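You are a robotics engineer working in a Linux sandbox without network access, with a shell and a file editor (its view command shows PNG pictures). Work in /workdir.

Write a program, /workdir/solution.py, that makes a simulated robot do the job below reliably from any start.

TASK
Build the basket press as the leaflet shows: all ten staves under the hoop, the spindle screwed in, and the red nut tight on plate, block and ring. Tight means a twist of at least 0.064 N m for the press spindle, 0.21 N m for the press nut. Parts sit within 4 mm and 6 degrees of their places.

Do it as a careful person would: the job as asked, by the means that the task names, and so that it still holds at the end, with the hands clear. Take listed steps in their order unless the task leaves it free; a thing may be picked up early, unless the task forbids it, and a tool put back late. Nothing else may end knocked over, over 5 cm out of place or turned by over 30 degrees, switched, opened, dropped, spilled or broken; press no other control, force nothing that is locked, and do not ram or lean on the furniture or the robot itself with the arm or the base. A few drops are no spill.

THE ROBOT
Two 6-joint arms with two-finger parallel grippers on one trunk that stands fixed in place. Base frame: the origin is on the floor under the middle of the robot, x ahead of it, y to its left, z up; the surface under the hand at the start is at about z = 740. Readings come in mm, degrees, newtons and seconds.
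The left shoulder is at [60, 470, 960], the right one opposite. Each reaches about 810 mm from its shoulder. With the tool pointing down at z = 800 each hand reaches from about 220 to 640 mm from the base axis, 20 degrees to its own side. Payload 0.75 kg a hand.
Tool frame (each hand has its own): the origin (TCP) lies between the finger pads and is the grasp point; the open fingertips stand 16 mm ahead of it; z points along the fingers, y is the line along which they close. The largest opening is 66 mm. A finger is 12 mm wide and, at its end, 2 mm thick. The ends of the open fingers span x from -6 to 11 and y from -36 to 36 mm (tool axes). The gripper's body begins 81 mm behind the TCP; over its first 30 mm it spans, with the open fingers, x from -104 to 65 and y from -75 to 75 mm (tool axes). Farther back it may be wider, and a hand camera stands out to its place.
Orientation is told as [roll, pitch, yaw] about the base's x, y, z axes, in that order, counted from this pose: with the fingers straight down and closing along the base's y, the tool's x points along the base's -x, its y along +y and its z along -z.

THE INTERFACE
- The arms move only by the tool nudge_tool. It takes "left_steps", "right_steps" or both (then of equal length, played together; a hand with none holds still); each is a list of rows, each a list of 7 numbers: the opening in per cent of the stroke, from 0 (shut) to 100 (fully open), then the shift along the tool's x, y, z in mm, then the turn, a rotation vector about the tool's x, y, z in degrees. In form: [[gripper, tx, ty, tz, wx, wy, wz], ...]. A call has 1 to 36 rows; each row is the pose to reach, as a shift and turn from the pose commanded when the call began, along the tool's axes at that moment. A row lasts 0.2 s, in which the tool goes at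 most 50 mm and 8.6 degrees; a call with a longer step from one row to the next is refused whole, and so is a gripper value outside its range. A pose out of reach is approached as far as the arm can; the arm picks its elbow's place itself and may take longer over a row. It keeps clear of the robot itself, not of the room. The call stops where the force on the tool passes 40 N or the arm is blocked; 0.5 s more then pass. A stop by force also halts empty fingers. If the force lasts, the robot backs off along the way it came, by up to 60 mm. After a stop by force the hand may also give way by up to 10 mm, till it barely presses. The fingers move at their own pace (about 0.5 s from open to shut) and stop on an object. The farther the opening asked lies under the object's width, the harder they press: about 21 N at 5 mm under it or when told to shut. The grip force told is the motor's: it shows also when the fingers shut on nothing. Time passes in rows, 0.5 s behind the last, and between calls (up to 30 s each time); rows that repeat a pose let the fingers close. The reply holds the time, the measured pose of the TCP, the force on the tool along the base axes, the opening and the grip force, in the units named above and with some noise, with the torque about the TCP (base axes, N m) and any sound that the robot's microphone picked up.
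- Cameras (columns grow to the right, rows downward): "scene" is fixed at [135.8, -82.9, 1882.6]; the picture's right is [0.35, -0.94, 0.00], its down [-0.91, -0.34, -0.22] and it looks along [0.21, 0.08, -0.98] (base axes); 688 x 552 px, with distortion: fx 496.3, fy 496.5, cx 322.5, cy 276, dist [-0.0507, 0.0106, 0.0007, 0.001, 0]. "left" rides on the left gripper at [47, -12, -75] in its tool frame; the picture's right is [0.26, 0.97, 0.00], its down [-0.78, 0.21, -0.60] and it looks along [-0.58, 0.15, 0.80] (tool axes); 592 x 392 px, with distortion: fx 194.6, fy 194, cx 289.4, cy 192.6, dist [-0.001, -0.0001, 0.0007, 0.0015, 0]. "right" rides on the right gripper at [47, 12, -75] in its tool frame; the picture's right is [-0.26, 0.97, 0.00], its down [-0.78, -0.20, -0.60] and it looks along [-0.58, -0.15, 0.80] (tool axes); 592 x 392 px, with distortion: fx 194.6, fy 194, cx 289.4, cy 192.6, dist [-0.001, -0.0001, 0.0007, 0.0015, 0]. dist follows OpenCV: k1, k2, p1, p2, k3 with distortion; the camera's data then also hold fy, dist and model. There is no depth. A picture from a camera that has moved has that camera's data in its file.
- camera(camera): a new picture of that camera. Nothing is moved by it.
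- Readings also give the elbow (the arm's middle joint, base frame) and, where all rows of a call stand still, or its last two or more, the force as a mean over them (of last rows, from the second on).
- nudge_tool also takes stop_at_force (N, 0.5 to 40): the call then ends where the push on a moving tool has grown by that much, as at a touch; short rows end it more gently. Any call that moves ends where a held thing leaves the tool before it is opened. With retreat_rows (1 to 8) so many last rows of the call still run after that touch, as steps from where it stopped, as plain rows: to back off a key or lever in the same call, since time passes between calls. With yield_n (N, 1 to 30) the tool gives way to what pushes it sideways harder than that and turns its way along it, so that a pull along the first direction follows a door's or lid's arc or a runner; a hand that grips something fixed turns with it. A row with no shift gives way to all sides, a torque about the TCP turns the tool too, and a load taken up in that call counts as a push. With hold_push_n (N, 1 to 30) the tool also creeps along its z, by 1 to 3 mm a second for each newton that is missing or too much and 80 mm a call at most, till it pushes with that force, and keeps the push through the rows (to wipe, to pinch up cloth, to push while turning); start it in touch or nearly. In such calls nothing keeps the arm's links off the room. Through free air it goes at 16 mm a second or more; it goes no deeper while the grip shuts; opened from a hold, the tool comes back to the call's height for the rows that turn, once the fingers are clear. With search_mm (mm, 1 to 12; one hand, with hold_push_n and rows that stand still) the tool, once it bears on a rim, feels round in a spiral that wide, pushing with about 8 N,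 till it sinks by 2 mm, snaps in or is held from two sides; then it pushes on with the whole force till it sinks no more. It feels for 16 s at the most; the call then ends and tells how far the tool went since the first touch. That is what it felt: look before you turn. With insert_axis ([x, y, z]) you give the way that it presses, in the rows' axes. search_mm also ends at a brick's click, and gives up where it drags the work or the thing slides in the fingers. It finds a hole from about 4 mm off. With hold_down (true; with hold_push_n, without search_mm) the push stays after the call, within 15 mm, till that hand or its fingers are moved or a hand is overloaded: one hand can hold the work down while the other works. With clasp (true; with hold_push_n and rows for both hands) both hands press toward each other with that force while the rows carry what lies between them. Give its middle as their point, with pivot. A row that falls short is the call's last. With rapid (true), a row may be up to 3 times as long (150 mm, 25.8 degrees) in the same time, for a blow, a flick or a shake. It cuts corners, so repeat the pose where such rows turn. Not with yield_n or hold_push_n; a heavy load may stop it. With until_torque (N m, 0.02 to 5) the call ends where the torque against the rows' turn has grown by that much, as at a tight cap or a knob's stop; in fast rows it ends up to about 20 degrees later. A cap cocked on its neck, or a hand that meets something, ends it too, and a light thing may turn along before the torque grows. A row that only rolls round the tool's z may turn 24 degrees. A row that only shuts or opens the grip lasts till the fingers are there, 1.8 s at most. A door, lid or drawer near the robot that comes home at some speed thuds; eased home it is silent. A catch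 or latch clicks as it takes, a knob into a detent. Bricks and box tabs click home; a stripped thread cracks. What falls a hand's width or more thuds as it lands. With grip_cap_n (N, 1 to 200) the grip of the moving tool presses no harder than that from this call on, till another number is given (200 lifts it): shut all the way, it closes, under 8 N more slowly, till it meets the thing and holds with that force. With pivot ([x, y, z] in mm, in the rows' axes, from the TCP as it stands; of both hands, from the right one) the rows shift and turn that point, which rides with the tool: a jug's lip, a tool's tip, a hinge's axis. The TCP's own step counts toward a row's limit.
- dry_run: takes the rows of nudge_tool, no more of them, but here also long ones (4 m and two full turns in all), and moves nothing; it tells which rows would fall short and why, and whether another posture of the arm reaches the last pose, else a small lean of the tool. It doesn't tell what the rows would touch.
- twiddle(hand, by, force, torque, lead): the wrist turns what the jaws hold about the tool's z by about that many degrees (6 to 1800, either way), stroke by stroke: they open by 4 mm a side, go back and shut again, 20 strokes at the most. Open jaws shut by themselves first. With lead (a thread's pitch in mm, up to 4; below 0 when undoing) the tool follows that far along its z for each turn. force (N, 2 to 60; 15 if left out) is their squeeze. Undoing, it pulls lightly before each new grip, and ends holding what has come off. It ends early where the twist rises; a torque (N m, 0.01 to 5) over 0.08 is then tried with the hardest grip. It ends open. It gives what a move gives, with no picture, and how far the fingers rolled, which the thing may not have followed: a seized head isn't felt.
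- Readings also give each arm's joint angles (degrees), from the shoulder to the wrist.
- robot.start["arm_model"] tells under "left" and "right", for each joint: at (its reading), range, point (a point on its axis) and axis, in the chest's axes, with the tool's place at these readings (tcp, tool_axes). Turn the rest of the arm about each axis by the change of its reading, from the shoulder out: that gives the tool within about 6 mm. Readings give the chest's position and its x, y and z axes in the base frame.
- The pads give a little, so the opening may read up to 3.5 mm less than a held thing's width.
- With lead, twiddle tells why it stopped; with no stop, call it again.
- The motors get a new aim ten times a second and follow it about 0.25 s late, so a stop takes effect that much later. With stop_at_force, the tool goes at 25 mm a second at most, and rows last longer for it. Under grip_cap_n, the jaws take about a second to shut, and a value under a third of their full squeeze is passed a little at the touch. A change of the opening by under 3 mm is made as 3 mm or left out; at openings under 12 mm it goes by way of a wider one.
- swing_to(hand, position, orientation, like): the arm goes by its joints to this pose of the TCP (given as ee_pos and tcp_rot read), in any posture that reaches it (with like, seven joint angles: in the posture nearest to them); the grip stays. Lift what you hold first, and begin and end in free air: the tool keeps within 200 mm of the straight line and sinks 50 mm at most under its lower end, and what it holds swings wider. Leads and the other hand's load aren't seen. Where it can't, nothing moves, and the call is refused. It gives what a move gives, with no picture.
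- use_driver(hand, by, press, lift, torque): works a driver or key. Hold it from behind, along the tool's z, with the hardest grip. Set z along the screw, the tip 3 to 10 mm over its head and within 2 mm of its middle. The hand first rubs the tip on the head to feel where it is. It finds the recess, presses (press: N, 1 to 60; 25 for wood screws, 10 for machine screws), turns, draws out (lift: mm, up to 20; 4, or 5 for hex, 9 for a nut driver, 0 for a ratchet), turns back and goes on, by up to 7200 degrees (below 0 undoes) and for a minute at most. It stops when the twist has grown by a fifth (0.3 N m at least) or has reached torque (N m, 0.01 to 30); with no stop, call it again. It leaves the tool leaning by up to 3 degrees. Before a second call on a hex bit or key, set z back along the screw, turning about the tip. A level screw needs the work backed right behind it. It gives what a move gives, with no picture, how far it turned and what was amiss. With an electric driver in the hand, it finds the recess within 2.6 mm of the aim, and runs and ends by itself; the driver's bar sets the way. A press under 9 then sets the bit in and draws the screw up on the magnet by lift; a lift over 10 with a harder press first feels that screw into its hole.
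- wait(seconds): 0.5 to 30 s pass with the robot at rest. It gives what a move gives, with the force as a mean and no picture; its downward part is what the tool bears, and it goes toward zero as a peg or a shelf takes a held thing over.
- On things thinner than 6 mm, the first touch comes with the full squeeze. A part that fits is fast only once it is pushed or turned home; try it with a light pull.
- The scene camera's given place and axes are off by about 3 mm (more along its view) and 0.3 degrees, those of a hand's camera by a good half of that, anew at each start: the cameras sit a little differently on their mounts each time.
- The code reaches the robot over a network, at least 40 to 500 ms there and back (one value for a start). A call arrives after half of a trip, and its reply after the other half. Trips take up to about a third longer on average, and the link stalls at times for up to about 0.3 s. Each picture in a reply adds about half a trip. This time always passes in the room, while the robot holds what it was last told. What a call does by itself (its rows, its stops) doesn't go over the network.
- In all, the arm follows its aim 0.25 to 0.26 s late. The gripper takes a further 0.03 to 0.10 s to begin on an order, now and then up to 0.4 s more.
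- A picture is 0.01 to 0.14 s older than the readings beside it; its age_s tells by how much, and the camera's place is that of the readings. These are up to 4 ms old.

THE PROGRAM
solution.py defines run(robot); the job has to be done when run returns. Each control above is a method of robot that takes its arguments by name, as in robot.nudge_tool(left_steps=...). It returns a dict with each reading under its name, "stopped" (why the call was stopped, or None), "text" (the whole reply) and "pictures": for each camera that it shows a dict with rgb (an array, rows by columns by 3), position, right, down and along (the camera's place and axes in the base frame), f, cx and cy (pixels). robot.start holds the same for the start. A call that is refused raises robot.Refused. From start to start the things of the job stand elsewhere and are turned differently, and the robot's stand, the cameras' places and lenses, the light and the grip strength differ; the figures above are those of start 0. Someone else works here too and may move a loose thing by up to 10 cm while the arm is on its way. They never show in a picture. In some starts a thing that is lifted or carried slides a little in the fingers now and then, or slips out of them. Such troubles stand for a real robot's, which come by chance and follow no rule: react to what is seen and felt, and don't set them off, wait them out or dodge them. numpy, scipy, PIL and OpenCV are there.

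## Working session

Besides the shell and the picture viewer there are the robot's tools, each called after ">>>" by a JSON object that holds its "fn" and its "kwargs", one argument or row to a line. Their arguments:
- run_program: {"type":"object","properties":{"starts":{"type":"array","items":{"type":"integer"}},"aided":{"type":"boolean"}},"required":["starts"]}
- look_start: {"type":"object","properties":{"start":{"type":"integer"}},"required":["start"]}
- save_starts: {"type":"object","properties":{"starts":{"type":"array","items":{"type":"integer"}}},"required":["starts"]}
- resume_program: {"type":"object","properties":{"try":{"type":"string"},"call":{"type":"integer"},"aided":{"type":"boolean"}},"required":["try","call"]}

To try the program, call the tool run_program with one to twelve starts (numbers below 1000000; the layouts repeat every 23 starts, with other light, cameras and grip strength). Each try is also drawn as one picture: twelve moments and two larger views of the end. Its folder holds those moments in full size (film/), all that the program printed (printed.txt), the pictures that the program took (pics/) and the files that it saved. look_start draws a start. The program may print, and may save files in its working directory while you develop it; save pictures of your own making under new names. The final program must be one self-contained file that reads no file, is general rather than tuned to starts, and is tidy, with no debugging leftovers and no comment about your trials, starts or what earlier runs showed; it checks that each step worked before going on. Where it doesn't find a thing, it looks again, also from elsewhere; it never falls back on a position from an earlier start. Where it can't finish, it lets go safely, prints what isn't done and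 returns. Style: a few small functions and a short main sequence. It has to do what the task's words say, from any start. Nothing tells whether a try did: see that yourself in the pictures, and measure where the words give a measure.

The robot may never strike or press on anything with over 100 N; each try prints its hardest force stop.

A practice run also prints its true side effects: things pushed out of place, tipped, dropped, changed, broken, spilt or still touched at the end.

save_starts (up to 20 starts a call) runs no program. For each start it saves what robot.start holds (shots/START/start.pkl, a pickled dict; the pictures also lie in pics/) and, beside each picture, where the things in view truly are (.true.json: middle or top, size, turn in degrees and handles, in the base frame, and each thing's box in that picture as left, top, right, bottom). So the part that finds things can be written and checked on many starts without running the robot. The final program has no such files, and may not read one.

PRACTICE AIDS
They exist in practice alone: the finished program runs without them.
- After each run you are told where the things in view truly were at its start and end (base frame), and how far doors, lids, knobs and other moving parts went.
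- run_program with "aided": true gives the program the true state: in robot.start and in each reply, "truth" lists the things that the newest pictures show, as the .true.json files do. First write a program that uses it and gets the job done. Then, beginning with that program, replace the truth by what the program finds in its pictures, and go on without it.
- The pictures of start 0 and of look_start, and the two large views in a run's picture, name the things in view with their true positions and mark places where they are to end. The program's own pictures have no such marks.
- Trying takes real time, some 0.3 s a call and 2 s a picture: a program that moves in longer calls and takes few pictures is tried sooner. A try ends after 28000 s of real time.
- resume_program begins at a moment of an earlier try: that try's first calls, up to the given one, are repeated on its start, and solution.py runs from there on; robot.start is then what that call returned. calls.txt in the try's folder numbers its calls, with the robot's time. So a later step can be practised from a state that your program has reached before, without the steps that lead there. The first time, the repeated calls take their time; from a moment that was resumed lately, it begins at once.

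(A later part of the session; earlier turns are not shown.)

>>> {"fn": "run_program", "kwargs": {
  "starts": [80,81,82,83,84,85,86,87,88,89,90,91]
}}

```text
start 80: the program ran to its end; ended at 2068 s after 1184 calls; force stops 0; side effects: none; picture: runs/048_start80/film.png
truly, at the start (base frame, mm): oak stave middle [530.0, 280.0, 800.0], turned -92.0 degrees; oak stave middle [528.0, 238.0, 800.0], turned -92.0 degrees; oak stave middle [526.0, 196.0, 800.0], turned -92.0 degrees; oak stave middle [525.0, 154.0, 800.0], turned -92.0 degrees; oak stave middle [523.0, 112.0, 800.0], turned -92.0 degrees; oak stave middle [610.0, 277.0, 800.0], turned -92.0 degrees; oak stave middle [608.0, 235.0, 800.0], turned -92.0 degrees; oak stave middle [606.0, 193.0, 800.0], turned -92.0 degrees; oak stave middle [605.0, 151.0, 800.0], turned -92.0 degrees; oak stave middle [603.0, 109.0, 800.0], turned -92.0 degrees; basket hoop middle [320.0, -204.0, 749.0], turned -96.0 degrees; press plate middle [625.0, -204.0, 784.0], turned -12.0 degrees; pressure block middle [468.0, -286.0, 751.0], turned 175.0 degrees; thrust ring middle [520.0, -404.0, 745.0], turned 92.0 degrees; press spindle middle [642.0, -415.0, 819.0], turned -115.0 degrees; press nut middle [406.0, 108.0, 753.0], turned -10.0 degrees
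truly, at the end (base frame, mm): oak stave middle [487.0, -65.0, 832.0], turned 90.0 degrees; oak stave middle [602.0, -65.0, 832.0], turned -90.0 degrees; oak stave middle [563.0, -119.0, 832.0], turned -163.0 degrees; oak stave middle [591.0, -31.0, 832.0], turned -54.0 degrees; oak stave middle [527.0, -118.0, 832.0], turned 162.0 degrees; oak stave middle [498.0, -31.0, 832.0], turned -126.0 degrees; oak stave middle [563.0, -10.0, 832.0], turned -18.0 degrees; oak stave middle [527.0, -10.0, 832.0], turned -162.0 degrees; oak stave middle [592.0, -99.0, 832.0], turned -126.0 degrees; oak stave middle [499.0, -99.0, 832.0], turned -54.0 degrees; basket hoop middle [546.0, -63.0, 876.0], turned -2.0 degrees; press plate middle [545.0, -65.0, 826.0], turned -14.0 degrees; pressure block middle [545.0, -65.0, 881.0], turned -38.0 degrees; thrust ring middle [545.0, -65.0, 897.0], turned 29.0 degrees; press nut middle [545.0, -65.0, 915.0], turned -60.0 degrees
Trouble with tightening the nut: stopped in row 1 (right hand): the arm was blocked (hand on something outside); the commanded pose is now the measured one.
The press is built.

start 81: the program ran to its end; ended at 2499 s after 1237 calls; force stops 0; side effects: none; picture: runs/048_start81/film.png
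truly, at the start (base frame, mm): oak stave middle [484.0, 328.0, 800.0], turned -89.0 degrees; oak stave middle [485.0, 286.0, 800.0], turned -89.0 degrees; oak stave middle [486.0, 244.0, 800.0], turned -89.0 degrees; oak stave middle [487.0, 202.0, 800.0], turned -89.0 degrees; oak stave middle [488.0, 160.0, 800.0], turned -89.0 degrees; oak stave middle [564.0, 330.0, 800.0], turned -89.0 degrees; oak stave middle [565.0, 288.0, 800.0], turned -89.0 degrees; oak stave middle [566.0, 246.0, 800.0], turned -89.0 degrees; oak stave middle [567.0, 204.0, 800.0], turned -89.0 degrees; oak stave middle [568.0, 162.0, 800.0], turned -89.0 degrees; basket hoop middle [320.0, -114.0, 749.0], turned -176.0 degrees; press plate middle [552.0, -146.0, 784.0], turned 179.0 degrees; pressure block middle [688.0, -343.0, 751.0], turned -124.0 degrees; thrust ring middle [541.0, -275.0, 745.0], turned 160.0 degrees; press spindle middle [447.0, -354.0, 819.0], turned -94.0 degrees; press nut middle [368.0, 256.0, 753.0], turned 110.0 degrees
truly, at the end (base frame, mm): oak stave middle [498.0, 19.0, 832.0], turned -126.0 degrees; oak stave middle [603.0, -15.0, 832.0], turned 90.0 degrees; oak stave middle [488.0, -15.0, 832.0], turned -90.0 degrees; oak stave middle [527.0, -70.0, 832.0], turned -18.0 degrees; oak stave middle [499.0, -48.0, 832.0], turned -54.0 degrees; oak stave middle [527.0, 40.0, 832.0], turned 18.0 degrees; oak stave middle [562.0, 37.0, 832.0], turned -18.0 degrees; oak stave middle [591.0, 19.0, 832.0], turned -54.0 degrees; oak stave middle [591.0, -49.0, 832.0], turned -126.0 degrees; basket hoop middle [544.0, -14.0, 876.0], turned -145.0 degrees; press plate middle [545.0, -15.0, 826.0], turned 135.0 degrees; pressure block middle [545.0, -14.0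, 881.0], turned -109.0 degrees; thrust ring middle [544.0, -15.0, 897.0], turned -106.0 degrees; press spindle middle [545.0, -15.0, 845.0], turned 160.0 degrees; press nut middle [545.0, -15.0, 915.0], turned 16.0 degrees; pressure gauge middle [468.0, 470.0, 790.0], turned -90.0 degrees
Trouble with the hoop: the hoop is not in its place.
Trouble with starting the spindle: the spindle does not go into its place.
The press is built.

start 82: the program ran to its end; ended at 1908 s after 979 calls; force stops 0; side effects: none; picture: runs/048_start82/film.png
truly, at the start (base frame, mm): oak stave middle [544.0, 390.0, 800.0], turned -98.0 degrees; oak stave middle [538.0, 348.0, 800.0], turned -98.0 degrees; oak stave middle [533.0, 306.0, 800.0], turned -98.0 degrees; oak stave middle [527.0, 265.0, 800.0], turned -98.0 degrees; oak stave middle [522.0, 223.0, 800.0], turned -98.0 degrees; oak stave middle [623.0, 379.0, 800.0], turned -98.0 degrees; oak stave middle [618.0, 338.0, 800.0], turned -98.0 degrees; oak stave middle [612.0, 296.0, 800.0], turned -98.0 degrees; oak stave middle [607.0, 254.0, 800.0], turned -98.0 degrees; oak stave middle [601.0, 213.0, 800.0], turned -98.0 degrees; basket hoop middle [396.0, -144.0, 749.0], turned -137.0 degrees; press plate middle [587.0, -142.0, 784.0], turned -71.0 degrees; pressure block middle [730.0, -330.0, 751.0], turned -62.0 degrees; thrust ring middle [409.0, -326.0, 745.0], turned 97.0 degrees; press spindle middle [514.0, -343.0, 819.0], turned -115.0 degrees; press nut middle [402.0, 143.0, 753.0], turned -129.0 degrees
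truly, at the end (base frame, mm): oak stave middle [563.0, 90.0, 832.0], turned 162.0 degrees; oak stave middle [591.0, 69.0, 832.0], turned 126.0 degrees; oak stave middle [527.0, 90.0, 832.0], turned -162.0 degrees; oak stave middle [501.0, 68.0, 832.0], turned -126.0 degrees; oak stave middle [602.0, 35.0, 832.0], turned -89.0 degrees; oak stave middle [488.0, 35.0, 832.0], turned -90.0 degrees; oak stave middle [563.0, -20.0, 832.0], turned -162.0 degrees; oak stave middle [592.0, 1.0, 832.0], turned -126.0 degrees; oak stave middle [527.0, -19.0, 832.0], turned -18.0 degrees; oak stave middle [498.0, 1.0, 832.0], turned -54.0 degrees; basket hoop middle [544.0, 35.0, 876.0], turned -42.0 degrees; press plate middle [544.0, 35.0, 826.0], turned -117.0 degrees; pressure block middle [544.0, 35.0, 881.0], turned -47.0 degrees; thrust ring middle [545.0, 35.0, 897.0], turned 21.0 degrees; press nut middle [545.0, 35.0, 915.0], turned -154.0 degrees; spindle holder middle [509.0, -344.0, 760.0], turned -115.0 degrees
The press is built.

start 83: the program ran to its end; ended at 2136 s after 1130 calls; force stops 0; side effects: none; picture: runs/048_start83/film.png
truly, at the start (base frame, mm): oak stave middle [537.0, 375.0, 800.0], turned -80.0 degrees; oak stave middle [544.0, 333.0, 800.0], turned -80.0 degrees; oak stave middle [551.0, 292.0, 800.0], turned -80.0 degrees; oak stave middle [559.0, 251.0, 800.0], turned -80.0 degrees; oak stave middle [566.0, 209.0, 800.0], turned -80.0 degrees; oak stave middle [615.0, 389.0, 800.0], turned -80.0 degrees; oak stave middle [623.0, 347.0, 800.0], turned -80.0 degrees; oak stave middle [630.0, 306.0, 800.0], turned -80.0 degrees; oak stave middle [637.0, 264.0, 800.0], turned -80.0 degrees; oak stave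 middle [645.0, 223.0, 800.0], turned -80.0 degrees; basket hoop middle [514.0, -168.0, 749.0], turned -95.0 degrees; press plate middle [374.0, 71.0, 784.0], turned 126.0 degrees; pressure block middle [712.0, -236.0, 751.0], turned -56.0 degrees; thrust ring middle [399.0, -296.0, 745.0], turned -102.0 degrees; press spindle middle [540.0, -315.0, 819.0], turned -118.0 degrees; press nut middle [342.0, 221.0, 753.0], turned 179.0 degrees
truly, at the end (base frame, mm): oak stave middle [499.0, 69.0, 832.0], turned -126.0 degrees; oak stave middle [528.0, 87.0, 832.0], turned -162.0 degrees; oak stave middle [562.0, 87.0, 832.0], turned 162.0 degrees; oak stave middle [592.0, 2.0, 832.0], turned -126.0 degrees; oak stave middle [602.0, 35.0, 832.0], turned -90.0 degrees; oak stave middle [563.0, -19.0, 832.0], turned -162.0 degrees; oak stave middle [590.0, 68.0, 832.0], turned -54.0 degrees; oak stave middle [527.0, -20.0, 832.0], turned -18.0 degrees; oak stave middle [498.0, 1.0, 832.0], turned -54.0 degrees; oak stave middle [488.0, 35.0, 832.0], turned -90.0 degrees; basket hoop middle [544.0, 34.0, 876.0], turned -18.0 degrees; press plate middle [545.0, 35.0, 826.0], turned 33.0 degrees; pressure block middle [545.0, 35.0, 881.0], turned -30.0 degrees; thrust ring middle [545.0, 35.0, 897.0], turned 27.0 degrees; press nut middle [545.0, 35.0, 915.0], turned 61.0 degrees; pressure gauge middle [468.0, 520.0, 790.0], turned -90.0 degrees
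Trouble with the hoop: the hoop slipped from the fingers.
Trouble with tightening the nut: stopped in row 1 (left hand): the arm was blocked (hand on something outside); the commanded pose is now the measured one.
Trouble with tightening the nut: stopped in row 1 (left hand): the arm was blocked (hand on something outside); the commanded pose is now the measured one.
The press is built.

start 84: the program ran to its end; ended at 1643 s after 660 calls; force stops 0; side effects: none; picture: runs/048_start84/film.png
truly, at the start (base frame, mm): oak stave middle [583.0, 257.0, 800.0], turned -116.0 degrees; oak stave middle [565.0, 219.0, 800.0], turned -116.0 degrees; oak stave middle [546.0, 182.0, 800.0], turned -116.0 degrees; oak stave middle [527.0, 144.0, 800.0], turned -116.0 degrees; oak stave middle [509.0, 106.0, 800.0], turned -116.0 degrees; oak stave middle [655.0, 221.0, 800.0], turned -116.0 degrees; oak stave middle [636.0, 184.0, 800.0], turned -116.0 degrees; oak stave middle [618.0, 146.0, 800.0], turned -116.0 degrees; oak stave middle [599.0, 109.0, 800.0], turned -116.0 degrees; oak stave middle [580.0, 71.0, 800.0], turned -116.0 degrees; basket hoop middle [395.0, -466.0, 749.0], turned -155.0 degrees; press plate middle [372.0, -26.0, 784.0], turned 69.0 degrees; pressure block middle [617.0, -263.0, 751.0], turned -53.0 degrees; thrust ring middle [539.0, -328.0, 745.0], turned -10.0 degrees; press spindle middle [589.0, -408.0, 819.0], turned -77.0 degrees; press nut middle [338.0, 134.0, 753.0], turned -27.0 degrees
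truly, at the end (base frame, mm): oak stave middle [563.0, -10.0, 832.0], turned 162.0 degrees; oak stave middle [499.0, -31.0, 832.0], turned -126.0 degrees; oak stave middle [592.0, -98.0, 832.0], turned -127.0 degrees; oak stave middle [591.0, -31.0, 832.0], turned -54.0 degrees; oak stave middle [606.0, -65.0, 832.0], turned -90.0 degrees; oak stave middle [563.0, -120.0, 832.0], turned -162.0 degrees; oak stave middle [500.0, 109.0, 800.0], turned -116.0 degrees; oak stave middle [498.0, -99.0, 832.0], turned -54.0 degrees; oak stave middle [487.0, -65.0, 832.0], turned -90.0 degrees; oak stave middle [527.0, -10.0, 832.0], turned -162.0 degrees; basket hoop middle [395.0, -466.0, 749.0], turned -155.0 degrees; press plate middle [372.0, -26.0, 784.0], turned 69.0 degrees; pressure block middle [617.0, -263.0, 751.0], turned -53.0 degrees; thrust ring middle [539.0, -328.0, 745.0], turned -10.0 degrees; press spindle middle [589.0, -408.0, 819.0], turned -77.0 degrees; pressure gauge middle [468.0, 420.0, 790.0], turned -90.0 degrees
Trouble with the other five staves: no room for the right hand.
Trouble with the other five staves: neither hand can bring the stave to its place.
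Trouble with the other five staves: neither hand can bring the stave to its place.
Trouble with the other five staves: neither hand can bring the stave to its place.
Trouble with the other five staves: neither hand can bring the stave to its place.
Trouble with the other five staves: neither hand can bring the stave to its place.
Trouble with the other five staves: neither hand can bring the stave to its place.
Not done: the other five staves, the hoop, centring the hoop, starting the spindle, screwing the spindle in, the plate, the block, the ring, starting the nut, tightening the nut, the last look

start 85: the program ran to its end; ended at 1492 s after 809 calls; force stops 0; side effects: none; picture: runs/048_start85/film.png
truly, at the start (base frame, mm): oak stave middle [531.0, 294.0, 800.0], turned -84.0 degrees; oak stave middle [536.0, 252.0, 800.0], turned -84.0 degrees; oak stave middle [541.0, 210.0, 800.0], turned -84.0 degrees; oak stave middle [545.0, 168.0, 800.0], turned -84.0 degrees; oak stave middle [550.0, 127.0, 800.0], turned -84.0 degrees; oak stave middle [611.0, 302.0, 800.0], turned -84.0 degrees; oak stave middle [615.0, 261.0, 800.0], turned -84.0 degrees; oak stave middle [620.0, 219.0, 800.0], turned -84.0 degrees; oak stave middle [625.0, 177.0, 800.0], turned -84.0 degrees; oak stave middle [629.0, 136.0, 800.0], turned -84.0 degrees; basket hoop middle [349.0, -101.0, 749.0], turned -95.0 degrees; press plate middle [594.0, -206.0, 784.0], turned -31.0 degrees; pressure block middle [392.0, -308.0, 751.0], turned 25.0 degrees; thrust ring middle [691.0, -361.0, 745.0], turned 154.0 degrees; press spindle middle [590.0, -391.0, 819.0], turned -75.0 degrees; press nut middle [311.0, 94.0, 753.0], turned -74.0 degrees
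truly, at the end (base frame, mm): oak stave middle [579.0, 37.0, 832.0], turned -162.0 degrees; oak stave middle [653.0, -15.0, 832.0], turned -90.0 degrees; oak stave middle [640.0, 18.0, 832.0], turned -54.0 degrees; oak stave middle [578.0, -67.0, 832.0], turned -18.0 degrees; oak stave middle [641.0, -49.0, 832.0], turned -125.0 degrees; oak stave middle [548.0, -49.0, 832.0], turned -54.0 degrees; oak stave middle [613.0, 40.0, 832.0], turned -18.0 degrees; oak stave middle [549.0, 19.0, 832.0], turned -126.0 degrees; oak stave middle [613.0, -69.0, 832.0], turned -162.0 degrees; oak stave middle [537.0, -15.0, 832.0], turned -90.0 degrees; basket hoop middle [596.0, -17.0, 876.0], turned 2.0 degrees; press plate middle [594.0, -206.0, 784.0], turned -31.0 degrees; pressure block middle [392.0, -308.0, 751.0], turned 25.0 degrees; thrust ring middle [691.0, -361.0, 745.0], turned 154.0 degrees; press spindle middle [595.0, -15.0, 854.0], turned 23.0 degrees; press nut middle [311.0, 94.0, 753.0], turned -74.0 degrees
Trouble with starting the spindle: the spindle slipped from the fingers.
Trouble with starting the spindle: a move was refused: row 1 steps farther than a row can; nothing moved.
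Trouble with starting the spindle: a move was refused: row 1 steps farther than a row can; nothing moved.
Trouble with starting the spindle: a move was refused: row 1 steps farther than a row can; nothing moved.
Trouble with starting the spindle: a move was refused: row 1 steps farther than a row can; nothing moved.
Trouble with starting the spindle: a move was refused: row 1 steps farther than a row can; nothing moved.
Not done: starting the spindle, screwing the spindle in, the plate, the block, the ring, starting the nut, tightening the nut, the last look

start 86: the program ran to its end; ended at 2396 s after 1202 calls; force stops 0; side effects: none; picture: runs/048_start86/film.png
truly, at the start (base frame, mm): oak stave middle [505.0, 369.0, 800.0], turned -71.0 degrees; oak stave middle [518.0, 329.0, 800.0], turned -71.0 degrees; oak stave middle [532.0, 289.0, 800.0], turned -71.0 degrees; oak stave middle [545.0, 250.0, 800.0], turned -71.0 degrees; oak stave middle [559.0, 210.0, 800.0], turned -71.0 degrees; oak stave middle [580.0, 395.0, 800.0], turned -71.0 degrees; oak stave middle [594.0, 355.0, 800.0], turned -71.0 degrees; oak stave middle [607.0, 315.0, 800.0], turned -71.0 degrees; oak stave middle [621.0, 275.0, 800.0], turned -71.0 degrees; oak stave middle [635.0, 236.0, 800.0], turned -71.0 degrees; basket hoop middle [332.0, 23.0, 749.0], turned -152.0 degrees; press plate middle [533.0, -107.0, 784.0], turned -86.0 degrees; pressure block middle [697.0, -230.0, 751.0], turned 160.0 degrees; thrust ring middle [385.0, -218.0, 745.0], turned 172.0 degrees; press spindle middle [593.0, -274.0, 819.0], turned -69.0 degrees; press nut middle [276.0, 287.0, 753.0], turned 157.0 degrees
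truly, at the end (base frame, mm): oak stave middle [563.0, 139.0, 832.0], turned 162.0 degrees; oak stave middle [591.0, 119.0, 832.0], turned 126.0 degrees; oak stave middle [602.0, 85.0, 832.0], turned -90.0 degrees; oak stave middle [527.0, 140.0, 832.0], turned 18.0 degrees; oak stave middle [499.0, 118.0, 832.0], turned -126.0 degrees; oak stave middle [563.0, 30.0, 832.0], turned -161.0 degrees; oak stave middle [487.0, 85.0, 832.0], turned -90.0 degrees; oak stave middle [498.0, 51.0, 832.0], turned -54.0 degrees; oak stave middle [527.0, 30.0, 832.0], turned -18.0 degrees; oak stave middle [591.0, 51.0, 832.0], turned -126.0 degrees; basket hoop middle [544.0, 84.0, 876.0], turned -79.0 degrees; press plate middle [546.0, 85.0, 826.0], turned -44.0 degrees; pressure block middle [546.0, 84.0, 881.0], turned 148.0 degrees; thrust ring middle [546.0, 85.0, 897.0], turned -20.0 degrees; press spindle middle [545.0, 85.0, 845.0], turned 161.0 degrees; press nut middle [545.0, 85.0, 915.0], turned -152.0 degrees
Trouble with the hoop: the hoop is not where it was.
Trouble with the ring: a place is out of the right arm's reach.
Trouble with the ring: the ring slipped from the fingers.
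The press is built.

start 87: the program ran to its end; ended at 2602 s after 1262 calls; force stops 0; side effects: none; picture: runs/048_start87/film.png
truly, at the start (base frame, mm): oak stave middle [521.0, 377.0, 800.0], turned -109.0 degrees; oak stave middle [508.0, 338.0, 800.0], turned -109.0 degrees; oak stave middle [494.0, 298.0, 800.0], turned -109.0 degrees; oak stave middle [480.0, 258.0, 800.0], turned -109.0 degrees; oak stave middle [467.0, 219.0, 800.0], turned -109.0 degrees; oak stave middle [597.0, 351.0, 800.0], turned -109.0 degrees; oak stave middle [583.0, 312.0, 800.0], turned -109.0 degrees; oak stave middle [570.0, 272.0, 800.0], turned -109.0 degrees; oak stave middle [556.0, 232.0, 800.0], turned -109.0 degrees; oak stave middle [542.0, 193.0, 800.0], turned -109.0 degrees; basket hoop middle [471.0, -174.0, 749.0], turned -102.0 degrees; press plate middle [628.0, -88.0, 784.0], turned -112.0 degrees; pressure block middle [651.0, -329.0, 751.0], turned -165.0 degrees; thrust ring middle [386.0, -343.0, 745.0], turned -66.0 degrees; press spindle middle [549.0, -338.0, 819.0], turned -104.0 degrees; press nut middle [369.0, 7.0, 753.0], turned 180.0 degrees
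truly, at the end (base frame, mm): oak stave middle [501.0, 68.0, 832.0], turned -126.0 degrees; oak stave middle [491.0, 35.0, 832.0], turned 90.0 degrees; oak stave middle [589.0, 67.0, 832.0], turned 126.0 degrees; oak stave middle [527.0, 90.0, 832.0], turned -162.0 degrees; oak stave middle [599.0, 35.0, 832.0], turned -90.0 degrees; oak stave middle [562.0, 90.0, 832.0], turned 162.0 degrees; oak stave middle [561.0, -17.0, 832.0], turned 18.0 degrees; oak stave middle [589.0, 3.0, 832.0], turned 54.0 degrees; oak stave middle [528.0, -16.0, 832.0], turned -18.0 degrees; oak stave middle [501.0, 3.0, 832.0], turned -54.0 degrees; basket hoop middle [546.0, 36.0, 876.0], turned -38.0 degrees; press plate middle [545.0, 35.0, 826.0], turned -131.0 degrees; pressure block middle [546.0, 35.0, 881.0], turned 162.0 degrees; thrust ring middle [545.0, 36.0, 897.0], turned 171.0 degrees; press nut middle [545.0, 35.0, 915.0], turned -150.0 degrees; pressure gauge middle [468.0, 520.0, 790.0], turned -90.0 degrees
Trouble with starting the spindle: the spindle has turned in the fingers.
Trouble with the plate: the plate is not where it was.
Trouble with the ring: the ring slipped from the fingers.
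The press is built.

start 88: the program ran to its end; ended at 2158 s after 1139 calls; force stops 1, the hardest at 52 N; side effects: none; picture: runs/048_start88/film.png
truly, at the start (base frame, mm): oak stave middle [468.0, 409.0, 800.0], turned -96.0 degrees; oak stave middle [464.0, 367.0, 800.0], turned -96.0 degrees; oak stave middle [460.0, 326.0, 800.0], turned -96.0 degrees; oak stave middle [456.0, 284.0, 800.0], turned -96.0 degrees; oak stave middle [452.0, 242.0, 800.0], turned -96.0 degrees; oak stave middle [548.0, 401.0, 800.0], turned -96.0 degrees; oak stave middle [544.0, 359.0, 800.0], turned -96.0 degrees; oak stave middle [540.0, 318.0, 800.0], turned -96.0 degrees; oak stave middle [535.0, 276.0, 800.0], turned -96.0 degrees; oak stave middle [531.0, 234.0, 800.0], turned -96.0 degrees; basket hoop middle [369.0, -122.0, 749.0], turned -144.0 degrees; press plate middle [617.0, -148.0, 784.0], turned -70.0 degrees; pressure block middle [584.0, -320.0, 751.0], turned 83.0 degrees; thrust ring middle [303.0, -288.0, 745.0], turned 79.0 degrees; press spindle middle [449.0, -338.0, 819.0], turned -103.0 degrees; press nut middle [377.0, 52.0, 753.0], turned 19.0 degrees
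truly, at the end (base frame, mm): oak stave middle [499.0, 2.0, 832.0], turned 126.0 degrees; oak stave middle [528.0, -20.0, 832.0], turned 163.0 degrees; oak stave middle [527.0, 90.0, 832.0], turned -162.0 degrees; oak stave middle [498.0, 69.0, 832.0], turned -126.0 degrees; oak stave middle [603.0, 35.0, 832.0], turned -90.0 degrees; oak stave middle [487.0, 35.0, 832.0], turned 90.0 degrees; oak stave middle [592.0, 1.0, 832.0], turned 54.0 degrees; oak stave middle [591.0, 68.0, 832.0], turned 126.0 degrees; oak stave middle [563.0, 90.0, 832.0], turned 162.0 degrees; basket hoop middle [544.0, 35.0, 876.0], turned -158.0 degrees; press plate middle [545.0, 35.0, 826.0], turned -104.0 degrees; pressure block middle [544.0, 36.0, 881.0], turned 52.0 degrees; thrust ring middle [544.0, 35.0, 897.0], turned -16.0 degrees; press nut middle [545.0, 35.0, 915.0], turned 46.0 degrees; pressure gauge middle [468.0, 520.0, 790.0], turned -90.0 degrees; spindle holder middle [446.0, -339.0, 760.0], turned -103.0 degrees
Trouble with the plate: the plate slipped from the fingers.
Trouble with tightening the nut: stopped in row 1 (left hand): the arm was blocked (hand on something outside); the commanded pose is now the measured one.
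The press is built.

start 89: the program ran to its end; ended at 1734 s after 963 calls; force stops 0; side effects: none; picture: runs/048_start89/film.png
truly, at the start (base frame, mm): oak stave middle [539.0, 429.0, 800.0], turned -112.0 degrees; oak stave middle [523.0, 390.0, 800.0], turned -112.0 degrees; oak stave middle [507.0, 352.0, 800.0], turned -112.0 degrees; oak stave middle [491.0, 313.0, 800.0], turned -112.0 degrees; oak stave middle [475.0, 274.0, 800.0], turned -112.0 degrees; oak stave middle [613.0, 399.0, 800.0], turned -112.0 degrees; oak stave middle [597.0, 360.0, 800.0], turned -112.0 degrees; oak stave middle [581.0, 321.0, 800.0], turned -112.0 degrees; oak stave middle [565.0, 282.0, 800.0], turned -112.0 degrees; oak stave middle [549.0, 243.0, 800.0], turned -112.0 degrees; basket hoop middle [396.0, -4.0, 749.0], turned -178.0 degrees; press plate middle [536.0, -55.0, 784.0], turned -89.0 degrees; pressure block middle [474.0, -302.0, 751.0], turned -20.0 degrees; thrust ring middle [388.0, -274.0, 745.0], turned 173.0 degrees; press spindle middle [464.0, -188.0, 819.0], turned -85.0 degrees; press nut middle [362.0, 165.0, 753.0], turned -104.0 degrees
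truly, at the end (base frame, mm): oak stave middle [592.0, 119.0, 832.0], turned -54.0 degrees; oak stave middle [563.0, 140.0, 832.0], turned -18.0 degrees; oak stave middle [499.0, 119.0, 832.0], turned 54.0 degrees; oak stave middle [498.0, 51.0, 832.0], turned -54.0 degrees; oak stave middle [488.0, 85.0, 832.0], turned -90.0 degrees; oak stave middle [601.0, 85.0, 832.0], turned -90.0 degrees; oak stave middle [562.0, 31.0, 832.0], turned -162.0 degrees; oak stave middle [527.0, 140.0, 832.0], turned 18.0 degrees; oak stave middle [591.0, 51.0, 832.0], turned -126.0 degrees; oak stave middle [528.0, 30.0, 832.0], turned -18.0 degrees; basket hoop middle [545.0, 85.0, 876.0], turned -81.0 degrees; press plate middle [544.0, 85.0, 826.0], turned 89.0 degrees; pressure block middle [544.0, 85.0, 881.0], turned -82.0 degrees; thrust ring middle [545.0, 85.0, 897.0], turned -85.0 degrees; press spindle middle [545.0, 85.0, 845.0], turned 28.0 degrees; press nut middle [545.0, 85.0, 915.0], turned 26.0 degrees
The press is built.

start 90: the program ran to its end; ended at 1840 s after 1028 calls; force stops 0; side effects: none; picture: runs/048_start90/film.png
truly, at the start (base frame, mm): oak stave middle [455.0, 146.0, 800.0], turned -124.0 degrees; oak stave middle [432.0, 111.0, 800.0], turned -124.0 degrees; oak stave middle [409.0, 76.0, 800.0], turned -124.0 degrees; oak stave middle [386.0, 41.0, 800.0], turned -124.0 degrees; oak stave middle [362.0, 6.0, 800.0], turned -124.0 degrees; oak stave middle [522.0, 101.0, 800.0], turned -124.0 degrees; oak stave middle [499.0, 66.0, 800.0], turned -124.0 degrees; oak stave middle [475.0, 31.0, 800.0], turned -124.0 degrees; oak stave middle [452.0, -4.0, 800.0], turned -124.0 degrees; oak stave middle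 [429.0, -39.0, 800.0], turned -124.0 degrees; basket hoop middle [318.0, -372.0, 749.0], turned 113.0 degrees; press plate middle [555.0, -364.0, 784.0], turned 111.0 degrees; pressure block middle [764.0, -398.0, 751.0], turned -126.0 degrees; thrust ring middle [468.0, -471.0, 745.0], turned 43.0 degrees; press spindle middle [592.0, -533.0, 819.0], turned -92.0 degrees; press nut middle [329.0, -166.0, 753.0], turned -36.0 degrees
truly, at the end (base frame, mm): oak stave middle [499.0, -199.0, 832.0], turned 126.0 degrees; oak stave middle [563.0, -219.0, 832.0], turned -164.0 degrees; oak stave middle [592.0, -199.0, 832.0], turned -127.0 degrees; oak stave middle [527.0, -110.0, 832.0], turned -162.0 degrees; oak stave middle [591.0, -131.0, 832.0], turned 126.0 degrees; oak stave middle [488.0, -165.0, 832.0], turned -90.0 degrees; oak stave middle [528.0, -219.0, 832.0], turned 162.0 degrees; oak stave middle [603.0, -165.0, 832.0], turned -90.0 degrees; oak stave middle [563.0, -110.0, 832.0], turned 162.0 degrees; oak stave middle [499.0, -131.0, 832.0], turned -126.0 degrees; basket hoop middle [544.0, -165.0, 876.0], turned -143.0 degrees; press plate middle [545.0, -165.0, 826.0], turned 126.0 degrees; pressure block middle [545.0, -165.0, 881.0], turned -21.0 degrees; thrust ring middle [545.0, -165.0, 897.0], turned -32.0 degrees; press nut middle [545.0, -165.0, 915.0], turned -50.0 degrees; pressure gauge middle [468.0, 320.0, 790.0], turned -90.0 degrees
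Trouble with screwing the spindle in: the spindle is not in its place.
The press is built.

start 91: the program ran to its end; ended at 1851 s after 1049 calls; force stops 0; side effects: none; picture: runs/048_start91/film.png
truly, at the start (base frame, mm): oak stave middle [518.0, 393.0, 800.0], turned -86.0 degrees; oak stave middle [521.0, 351.0, 800.0], turned -86.0 degrees; oak stave middle [524.0, 310.0, 800.0], turned -86.0 degrees; oak stave middle [527.0, 268.0, 800.0], turned -86.0 degrees; oak stave middle [530.0, 226.0, 800.0], turned -86.0 degrees; oak stave middle [598.0, 399.0, 800.0], turned -86.0 degrees; oak stave middle [601.0, 357.0, 800.0], turned -86.0 degrees; oak stave middle [604.0, 315.0, 800.0], turned -86.0 degrees; oak stave middle [607.0, 273.0, 800.0], turned -86.0 degrees; oak stave middle [609.0, 231.0, 800.0], turned -86.0 degrees; basket hoop middle [466.0, -164.0, 749.0], turned 14.0 degrees; press plate middle [645.0, -46.0, 784.0], turned -180.0 degrees; pressure block middle [320.0, -302.0, 751.0], turned -93.0 degrees; thrust ring middle [533.0, -416.0, 745.0], turned 49.0 degrees; press spindle middle [644.0, -188.0, 819.0], turned -114.0 degrees; press nut middle [401.0, 31.0, 753.0], turned -59.0 degrees
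truly, at the end (base frame, mm): oak stave middle [592.0, 1.0, 832.0], turned 54.0 degrees; oak stave middle [591.0, 69.0, 832.0], turned 126.0 degrees; oak stave middle [527.0, 90.0, 832.0], turned -162.0 degrees; oak stave middle [563.0, 90.0, 832.0], turned 162.0 degrees; oak stave middle [603.0, 35.0, 832.0], turned -90.0 degrees; oak stave middle [499.0, 69.0, 832.0], turned -126.0 degrees; oak stave middle [527.0, -19.0, 832.0], turned -18.0 degrees; oak stave middle [563.0, -19.0, 832.0], turned -162.0 degrees; oak stave middle [499.0, 1.0, 832.0], turned -54.0 degrees; oak stave middle [488.0, 35.0, 832.0], turned -90.0 degrees; basket hoop middle [545.0, 36.0, 876.0], turned 75.0 degrees; press plate middle [544.0, 35.0, 826.0], turned 150.0 degrees; pressure block middle [545.0, 35.0, 881.0], turned 7.0 degrees; thrust ring middle [545.0, 35.0, 897.0], turned -3.0 degrees; press nut middle [545.0, 35.0, 915.0], turned -122.0 degrees; pressure gauge middle [468.0, 520.0, 790.0], turned -90.0 degrees
Trouble with tightening the nut: stopped in row 1 (left hand): the arm was blocked (hand on something outside); the commanded pose is now the measured one.
Trouble with tightening the nut: stopped in row 1 (left hand): the arm was blocked (hand on something outside); the commanded pose is now the measured one.
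The press is built.
```

```bash
cd /workdir; grep -n "TROUBLE\|POCKET" runs/048_start84/o.txt | cut -c1-120 | tail -14; grep -n "TROUBLE" runs/048_start85/o.txt | cut -c1-120 | head -3; cat src/e_travel.py
```

```text
349: 432 POCKET 5 t=1042 cpu=156
420: 516 POCKET 8 t=1214 cpu=180
497: 609 POCKET 7 t=1404 cpu=206
527: 643 TROUBLE neither hand can bring the stave to its place t=1474 cpu=226
530: 647 POCKET 7 t=1503 cpu=230
531: 647 TROUBLE neither hand can bring the stave to its place t=1503 cpu=240
534: 650 POCKET 7 t=1533 cpu=244
535: 650 TROUBLE neither hand can bring the stave to its place t=1533 cpu=256
538: 653 POCKET 7 t=1566 cpu=259
539: 653 TROUBLE neither hand can bring the stave to its place t=1566 cpu=268
542: 656 POCKET 7 t=1595 cpu=271
543: 656 TROUBLE neither hand can bring the stave to its place t=1595 cpu=281
546: 659 POCKET 7 t=1624 cpu=284
547: 659 TROUBLE neither hand can bring the stave to its place t=1624 cpu=293
585: 795 TROUBLE the spindle slipped from the fingers t=1472 cpu=205
587: 798 TROUBLE a move was refused: row 1 steps farther than a row can; nothing moved t=1482 cpu=205
589: 799 TROUBLE a move was refused: row 1 steps farther than a row can; nothing moved t=1484 cpu=205
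# ---------------------------------------------------------------- moving through free air

def leave(cell, arm):
    """Draws the hand out into the open, unless it is there."""
    space, T = Space(cell, arm), arm.link.pose()
    if space.gap(arm.q, arm.width) < ROOMY - 5:
        out = space.way_out(T, arm.width)
        say('  leave', arm.side, out)  #dbg
        if out is None:
            arm.slide(T[:3, 3], 45 * UP)
        else:
            arm.line(shifted(T, out), 15)


def travel(cell, arm, q):
    if abs(q - arm.q).max() > .04:
        leave(cell, arm)
        path = Space(cell, arm).route(arm.q, q)
        if path is None:
            raise Trouble(f'no free way for the {arm.side} arm')
        arm.follow(path)


def park(cell, arm):
    travel(cell, arm, REST[arm.side])
    if not arm.held and arm.opening < OPEN:
        arm.grip(OPEN)


def approach(cell, arm, T, shortest):
    """Swings the hand to where a straight move leads to T. Returns the direction back from there."""
    out = Space(cell, arm).way_out(T, arm.width, shortest)
    say('  approach', arm.side, out)  #dbg
    if out is None:
        raise Trouble(f'no room for the {arm.side} hand')
    travel(cell, arm, arm.link.solve(shifted(T, out)))
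    return unit(out)


def post(cell, arm, things, postures=None):
    """Sends a free hand to where it can watch the things, clear of the other arm's postures. Returns it in a list."""
    q = None if arm.held else vantage(cell, arm, things, postures)
    if q is None or Space(cell, arm).route(arm.q, q) is None:
        return []
    travel(cell, arm, q)
    return [arm]


def inspect(cell, things):
    """A close picture of the things, in a list, from the nearest free hand that can get one."""
    for arm in cell.arms:
        park(cell, arm)
    for arm in sorted(cell.arms, key=lambda arm: norm(things[0].pose()[:3, 3] - SHOULDER[arm.side])):
        if post(cell, arm, things):
            return [cell.view(arm)]
    return []
```

```bash
cd /workdir; cat src/e_plan.py
```

```text
# ---------------------------------------------------------------- free space

ROOMY = 18.                       # the least gap kept while swinging
REST = {side: ik(side, pose(leaning(0, 0), (270, y, 1090))) for side, y in (('left', 400), ('right', -400))}


def other_at_rest(cell, arm):
    return [REST[cell.other(arm).side]]


def joint_path(stops):
    """Even steps through these joint readings, none of which takes the hand much over 30 mm."""
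    reached = np.cumsum([0, *norm(np.diff(stops, axis=0) * [650, 650, 500, 260, 300, 230], axis=1) + 1e-6])
    at = np.linspace(0, reached[-1], int(reached[-1] / 30) + 2)[1:]
    return np.array([np.interp(at, reached, angles) for angles in np.transpose(stops)]).T


class Space:
    """What one arm has to keep clear of: things, fences, and the other arm as it stands or in the postures given."""

    def __init__(self, cell, arm, postures=None, without=(), loaded=True):
        self.arm, other = arm, cell.other(arm)
        solids = [(t.body, t.pose(), 0) for t in cell.things if t is not arm.held and t not in without]
        solids += [(b, T, 0) for b, T in [STAND, *cell.fences]]
        for q in [other.q] if postures is None else postures:
            solids += [(b, T, 12) for b, T in arm_bodies(other.side, q, other.opening, other.link.pose(q))]
        self.solids = [(b, inv(T), tf(T, b.cloud), pad) for b, T, pad in solids]
        self.centres = np.array([tf(T, b.middle) for b, T, _ in solids])
        self.radii = np.array([b.radius + pad for b, _, pad in solids])
        self.load = [(arm.held.body, arm.held.local())] if arm.held and loaded else []

    def gap(self, q, opening, gap=ROOMY):
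        """The least gap at these joint readings, up to the one given."""
        tool = self.arm.link.pose(q)
        for body, T in arm_bodies(self.arm.side, q, opening, tool) + [(b, tool @ T) for b, T in self.load]:
            cloud, back = tf(T, body.cloud), inv(T)
            gap = min(gap, cloud[:, 2].min() - TABLE)
            for i in np.flatnonzero(norm(self.centres - tf(T, body.middle), axis=1) < self.radii + body.radius + gap):
                other, to_other, points, pad = self.solids[i]
                limit = gap + pad
                gap = min(other.distance(tf(to_other, cloud), limit), body.distance(tf(back, points), limit)) - pad
        return gap

    def way_out(self, T, opening, shortest=36):
        """The straight shift that takes the hand from T into the open with most room to spare, or None."""
        q = self.arm.link.solve(T)
        if q is None:
            return None
        floor, home = min(self.gap(q, opening) - .7, 4), heading(SHOULDER[self.arm.side] - T[:3, 3])
        ways = [UP, -T[:3, 2]] + [rot(2, home + radians(a)) @ rot(1, radians(t)) @ UP
                                  for t, a in product((25, 55, 80), (0, 50, -50, 100, -100, 180))]
        best, least = None, np.inf
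        for k, way in enumerate(ways):
            cost = 60. * (k > 1)
            for length in (6, 12, 24, 36, 50, 65, 80, 100, 120, 145):
                q = self.arm.link.solve(shifted(T, length * way))
                gap = -np.inf if q is None else self.gap(q, opening)
                cost += (ROOMY - gap) ** 2 + 10
                if gap < floor or cost > least:
                    break
                total = cost + 20 * (ROOMY - gap) ** 2
                if gap > 9 and length >= shortest and total < least:
                    best, least = length * way, total
        return best

    def crowding(self, path, floor, limit):
        """What a path costs for its length and for gaps that don't grow from floor at its ends up to 40 mm."""
        cost = len(path) / 4
        for i, q in enumerate(path):
            need = min(floor + 4 * min(i, len(path) - 1 - i), 40)
            gap = self.gap(q, self.arm.width, need)
            cost += (need - gap) ** 2 / max(gap, 1)
            if gap < min(floor, 4) or cost > limit:
                return np.inf
        return cost

    def righted(self, q):
        """The readings with the wrist turned so that the load hangs upright, as far as the wrist allows."""
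        T = self.arm.link.pose(q) @ pose(p=(0, 0, -HAND_LENGTH))
        axis = np.cross((T @ self.load[0][1])[:3, 2], UP)
        for share in (1, .7, .4):
            R = Rotation.from_rotvec(share * axis).as_matrix() @ T[:3, :3]
            level = self.arm.link.solve(pose(R, T[:3, 3] + HAND_LENGTH * R[:, 2]))
            if level is not None and abs(level - q).max() < 1.2:
                return level
        return q

    def swing(self, a, b):
        """Joint readings that lead through free air from a to b, or None. An upright load is kept so."""
        upright = self.load and all((self.arm.link.pose(q) @ self.load[0][1])[2, 2] > .95 for q in (a, b))
        floor = min(self.gap(q, self.arm.width) for q in (a, b)) - 1.5
        raised, rest = np.array([0, -1., 0, 0, 0, 0]), REST[self.arm.side]
        best, least = None, np.inf
        for via, (i, j) in product(([], [rest]), sorted(product((0, .15, .35), repeat=2), key=sum)):
            path = joint_path([a, a + i * raised, *via, b + j * raised, b])
            if upright:
                path = joint_path([a, *map(self.righted, path[2:-2:3]), b])
            cost = self.crowding(path, floor, least)
            best, least = (path, cost) if cost < least else (best, least)
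            if least < len(path) / 4 + 2:
                break
        return best

    def lead_out(self, q):
        """Joint readings that go straight on from q, far out into the open."""
        T = self.arm.link.pose(q)
        out = self.way_out(T, self.arm.width, 80)
        stops = [] if out is None else [self.arm.link.solve(shifted(T, share * out)) for share in (.5, 1)]
        return [q] + [stop for stop in stops if stop is not None]

    def route(self, a, b):
        """As swing, but with straight stretches at both ends if there is no other way."""
        if (path := self.swing(a, b)) is not None:
            return path
        first, last = self.lead_out(a), self.lead_out(b)
        path = self.swing(first[-1], last[-1])
        return None if path is None else joint_path([*first, *path, *last[::-1]])


# ---------------------------------------------------------------- grips

Grip = namedtuple('Grip', 'tool width spread cost')


def pinch(azimuth, tilt, low, level, y=0.):
    """Tool pose whose finger ends reach down to low and lie squarely on the part's axis at the height level."""
    slope, rise, R = np.tan(abs(tilt)) + 1e-6, level - low, leaning(azimuth, tilt)
    behind, ahead = min(rise * slope, 14), np.clip(min(rise / slope, 14 / cos(tilt) - rise * slope), 0, 14)
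    forward = np.copysign(1, tilt) * np.array([cos(azimuth), sin(azimuth), 0])
    return pose(R, (0, y, low) - forward * (ahead - behind) / 2 - R @ (PAD[int(tilt >= 0)], 0, TIP))


def family(width, spread, low, level, cost=0., azimuth=0, y=0., tilts=range(-60, 81, 10)):
    """Grips that differ in tilt; a positive tilt keeps the camera under the fingers, where it sees the part."""
    return [Grip(pinch(radians(azimuth), radians(t), low, level, y), width, spread,
                 cost + ((t - 20) / 25) ** 2 + 2 * (t < 0)) for t in tilts]


def lying(width, spread, thickness, places, roll=0):
    """Grips from above on a long part that lies on its side, at these places along it."""
    low = max(thickness - 20, 3)
    return [Grip(flat(0, 0, z, radians(roll)) @ pose(rot(1, -pi / 2), (thickness / 2, 0, 0))
                 @ pinch(azimuth, radians(lean) * -cos(azimuth), low, (low + thickness) / 2), width, spread,
                 k + azimuth + ((lean - 20) / 15) ** 2)
            for (k, z), azimuth, lean in product(enumerate(places), (0, pi), range(0, 51, 10))]


GRIPS = {
    'stave': [g for low, level, cost in ((78, 89, 0), (86, 93, 1), (90, 95, 3))
              for g in family(10, 20, low, level, cost) + family(28, 36, low, level, cost + 1, 90)]
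    + [g for azimuth in (72, 108) for g in family(29.5, 38, 82, 90, 20, azimuth, tilts=range(40, 81, 10))],
    'hoop': [g for y in (60.3, -60.3) for g in family(16, 26, 3, 15, y=y)],
    'spindle': family(13.4, 30, 118, 132, tilts=range(0, 81, 10)),
    'plate': family(41.6, 56, 62, 75) + family(41.6, 56, 73, 81, 1),
    'block': family(52, OPEN, 5, 13),
    'ring': family(36, 50, 3, 7),
    'nut': [g for a in range(-40, 41, 20) for g in family(30, 44, 5, 14, (a / 40) ** 2, a, tilts=range(-20, 71, 10))],
}
PASSING_GRIPS = family(13.4, 30, 58, 68, -6, tilts=(70, 80))      # these leave the spindle's top to the other hand
FALLEN_GRIPS = {
    'stave': lying(10, 24, 28, (88, 72, 55)) + [g for s in (42, 35) for g in lying(28, s, 10, (88, 72, 55), 90)],
    'spindle': lying(13.4, 30, 13.4, (128, 100, 63)),
}


def evenly(count):
    """Angles round the circle, each at no cost."""
    return {2 * pi * i / count: 0 for i in range(count)}


def symmetries(kind):
    """The turns after which a part looks as before."""
    turns = [flat(0, 0, 0, angle) for angle in evenly(2 if kind in ('stave', 'nut') else 24)]
    return turns + [T @ pose(rot(0, pi), (0, 0, 100)) for T in turns if kind == 'stave']


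# ---------------------------------------------------------------- choosing hand and grip

class Seat(namedtuple('Seat', 'parent local angles mouth drops sweep', defaults=[0])):
    """A place for a part, at local on parent or on the table, that takes it at any of the angles (at their cost).

    The part meets it from the height mouth on, may be let go at one of the heights drops,
    and is given a first clockwise sweep if it is to be screwed.
    """

    def pose(self, height=0., angle=0.):
        return (self.parent.pose() if self.parent else np.eye(4)) @ self.local @ flat(0, 0, height, angle)

    def height(self, thing):
        return (inv(self.pose()) @ thing.pose())[2, 3]

    def under(self, thing):
        """Whether the thing is down on this seat."""
        return norm((inv(self.pose()) @ thing.pose())[:3, 3] * (.6, .6, 1)) < 4.5 and thing.upright()


End = namedtuple('End', 'cost choice poses')
Plan = namedtuple('Plan', 'cost arm grip take give')
CLEAR_RAY = rot(1, radians(-13)) @ UP      # where a hand camera looks past its fingers
HOVER = 14.                       # how high over the mouth a part arrives


def strain(q):
    """How awkward a posture is: elbow or wrist nearly straight, a joint near its stop, or the forearm twisted."""
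    if q is None or (q < JOINT_LOW).any() or (q > JOINT_HIGH).any():
        return np.inf
    near = np.maximum(radians(20) - np.minimum(q - JOINT_LOW, JOINT_HIGH - q), 0)
    return (near ** 3).sum() / radians(8) ** 3 + (q[3] / radians(70)) ** 2


def cramp(gap):
    return np.inf if gap < 1.2 else (max(0, 7 - gap) / 2) ** 2


def takes(things, grip):
    for thing in things:
        T = thing.pose()
        for turn in symmetries(thing.kind):
            tool = T @ turn @ grip.tool
            if tool[2, 2] < .1:
                yield End(0, (thing, turn @ grip.tool), [tool, shifted(tool, (thing.depth + 8) * UP)])


def gives(seat, grip):
    T = seat.pose()
    for (angle, cost), drop in product(seat.angles.items(), seat.drops):
        swept = [(drop, angle - share * seat.sweep) for share in (.25, .5, .75, 1) if seat.sweep]
        poses = [T @ flat(0, 0, *stage) @ grip.tool for stage in [(drop, angle), (seat.mouth + HOVER, angle), *swept]]
        yield End(cost + (drop - seat.drops[0]) / 5, (angle, drop), poses)


def rated(arm, ends):
    """The ends within reach, with their strain added, the easiest first."""
    bias = inv(arm.link.pose(REST[arm.side])) @ fk(arm.side, REST[arm.side])
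    ends = [e._replace(cost=e.cost + max(strain(ik(arm.side, T @ bias)) for T in e.poses)) for e in ends]
    return sorted((e for e in ends if e.cost < np.inf), key=lambda e: e.cost)


def roomiest(space, grip, ends, limit):
    """Of rated ends the best once the gaps count too; its cost is infinite if none stays under limit."""
    best = End(np.inf, None, [])
    for end in ends:
        if end.cost >= min(limit, best.cost):
            break
        postures = [space.arm.link.solve(T) for T in end.poses]
        if all(q is not None for q in postures):
            cost = end.cost + cramp(min(space.gap(q, grip.spread) for q in postures))
            if cost < min(limit, best.cost) and space.way_out(end.poses[0], grip.spread) is not None:
                best = end._replace(cost=cost)
    return best


def choose(cell, things, seat, grips, arms):
    """The best plan to take one of the things and put it on the seat. Either may be left out."""
    free, options = [End(0, None, [])], []
    for arm, grip in product(arms, grips):
        giving = rated(arm, gives(seat, grip)) if seat else free
        taking = giving and (rated(arm, takes(things, grip)) if things else free)
        if taking:
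            options.append(Plan(grip.cost + taking[0].cost + giving[0].cost, arm, grip, taking, giving))
    best, spaces = Plan(60., None, None, None, None), {}
    for arm in arms:
        parked = other_at_rest(cell, arm)
        spaces[arm] = Space(cell, arm, None if cell.other(arm).held else parked), Space(cell, arm, parked, things)
    for bound, arm, grip, taking, giving in sorted(options, key=lambda plan: plan.cost):
        if bound >= best.cost:
            break
        room = best.cost - grip.cost
        give = roomiest(spaces[arm][1], grip, giving, room - taking[0].cost) if seat else free[0]
        take = roomiest(spaces[arm][0], grip, taking, room - give.cost) if things else free[0]
        if take.cost + give.cost < room:
            best = Plan(grip.cost + take.cost + give.cost, arm, grip, take, give)
    return best


def viewpoints(space, target, distances, rolls=(0,)):
    """Easy postures in the open from which the arm's camera looks at the target."""
    arm = space.arm
    for turn, tilt, distance, roll in product(range(-45, 46, 15), (15, 35, 55, 70), distances, rolls):
        R = leaning(heading(target - SHOULDER[arm.side]) + radians(turn), radians(tilt), radians(roll))
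        q = arm.link.solve(pose(R, target - R @ (distance * CLEAR_RAY + arm.mount[:3, 3])))
        if strain(q) < 6 and space.gap(q, OPEN, 30) > 29:
            yield q


def vantage(cell, arm, things, postures=None):
    """The posture in which the arm's camera sees most edges of the things, or None."""
    view = cell.view(arm, cell.robot.start['pictures'][arm.side])

    def seen(q):
        view.stances[arm.link] = q, OPEN
        return sum(np.sqrt(len(view.visible(thing, view.eye(), view.occluders())[0])) for thing in things)

    return max(viewpoints(Space(cell, arm, postures), things[0].middle(), (200, 260, 340, 450)), key=seen, default=None)
```

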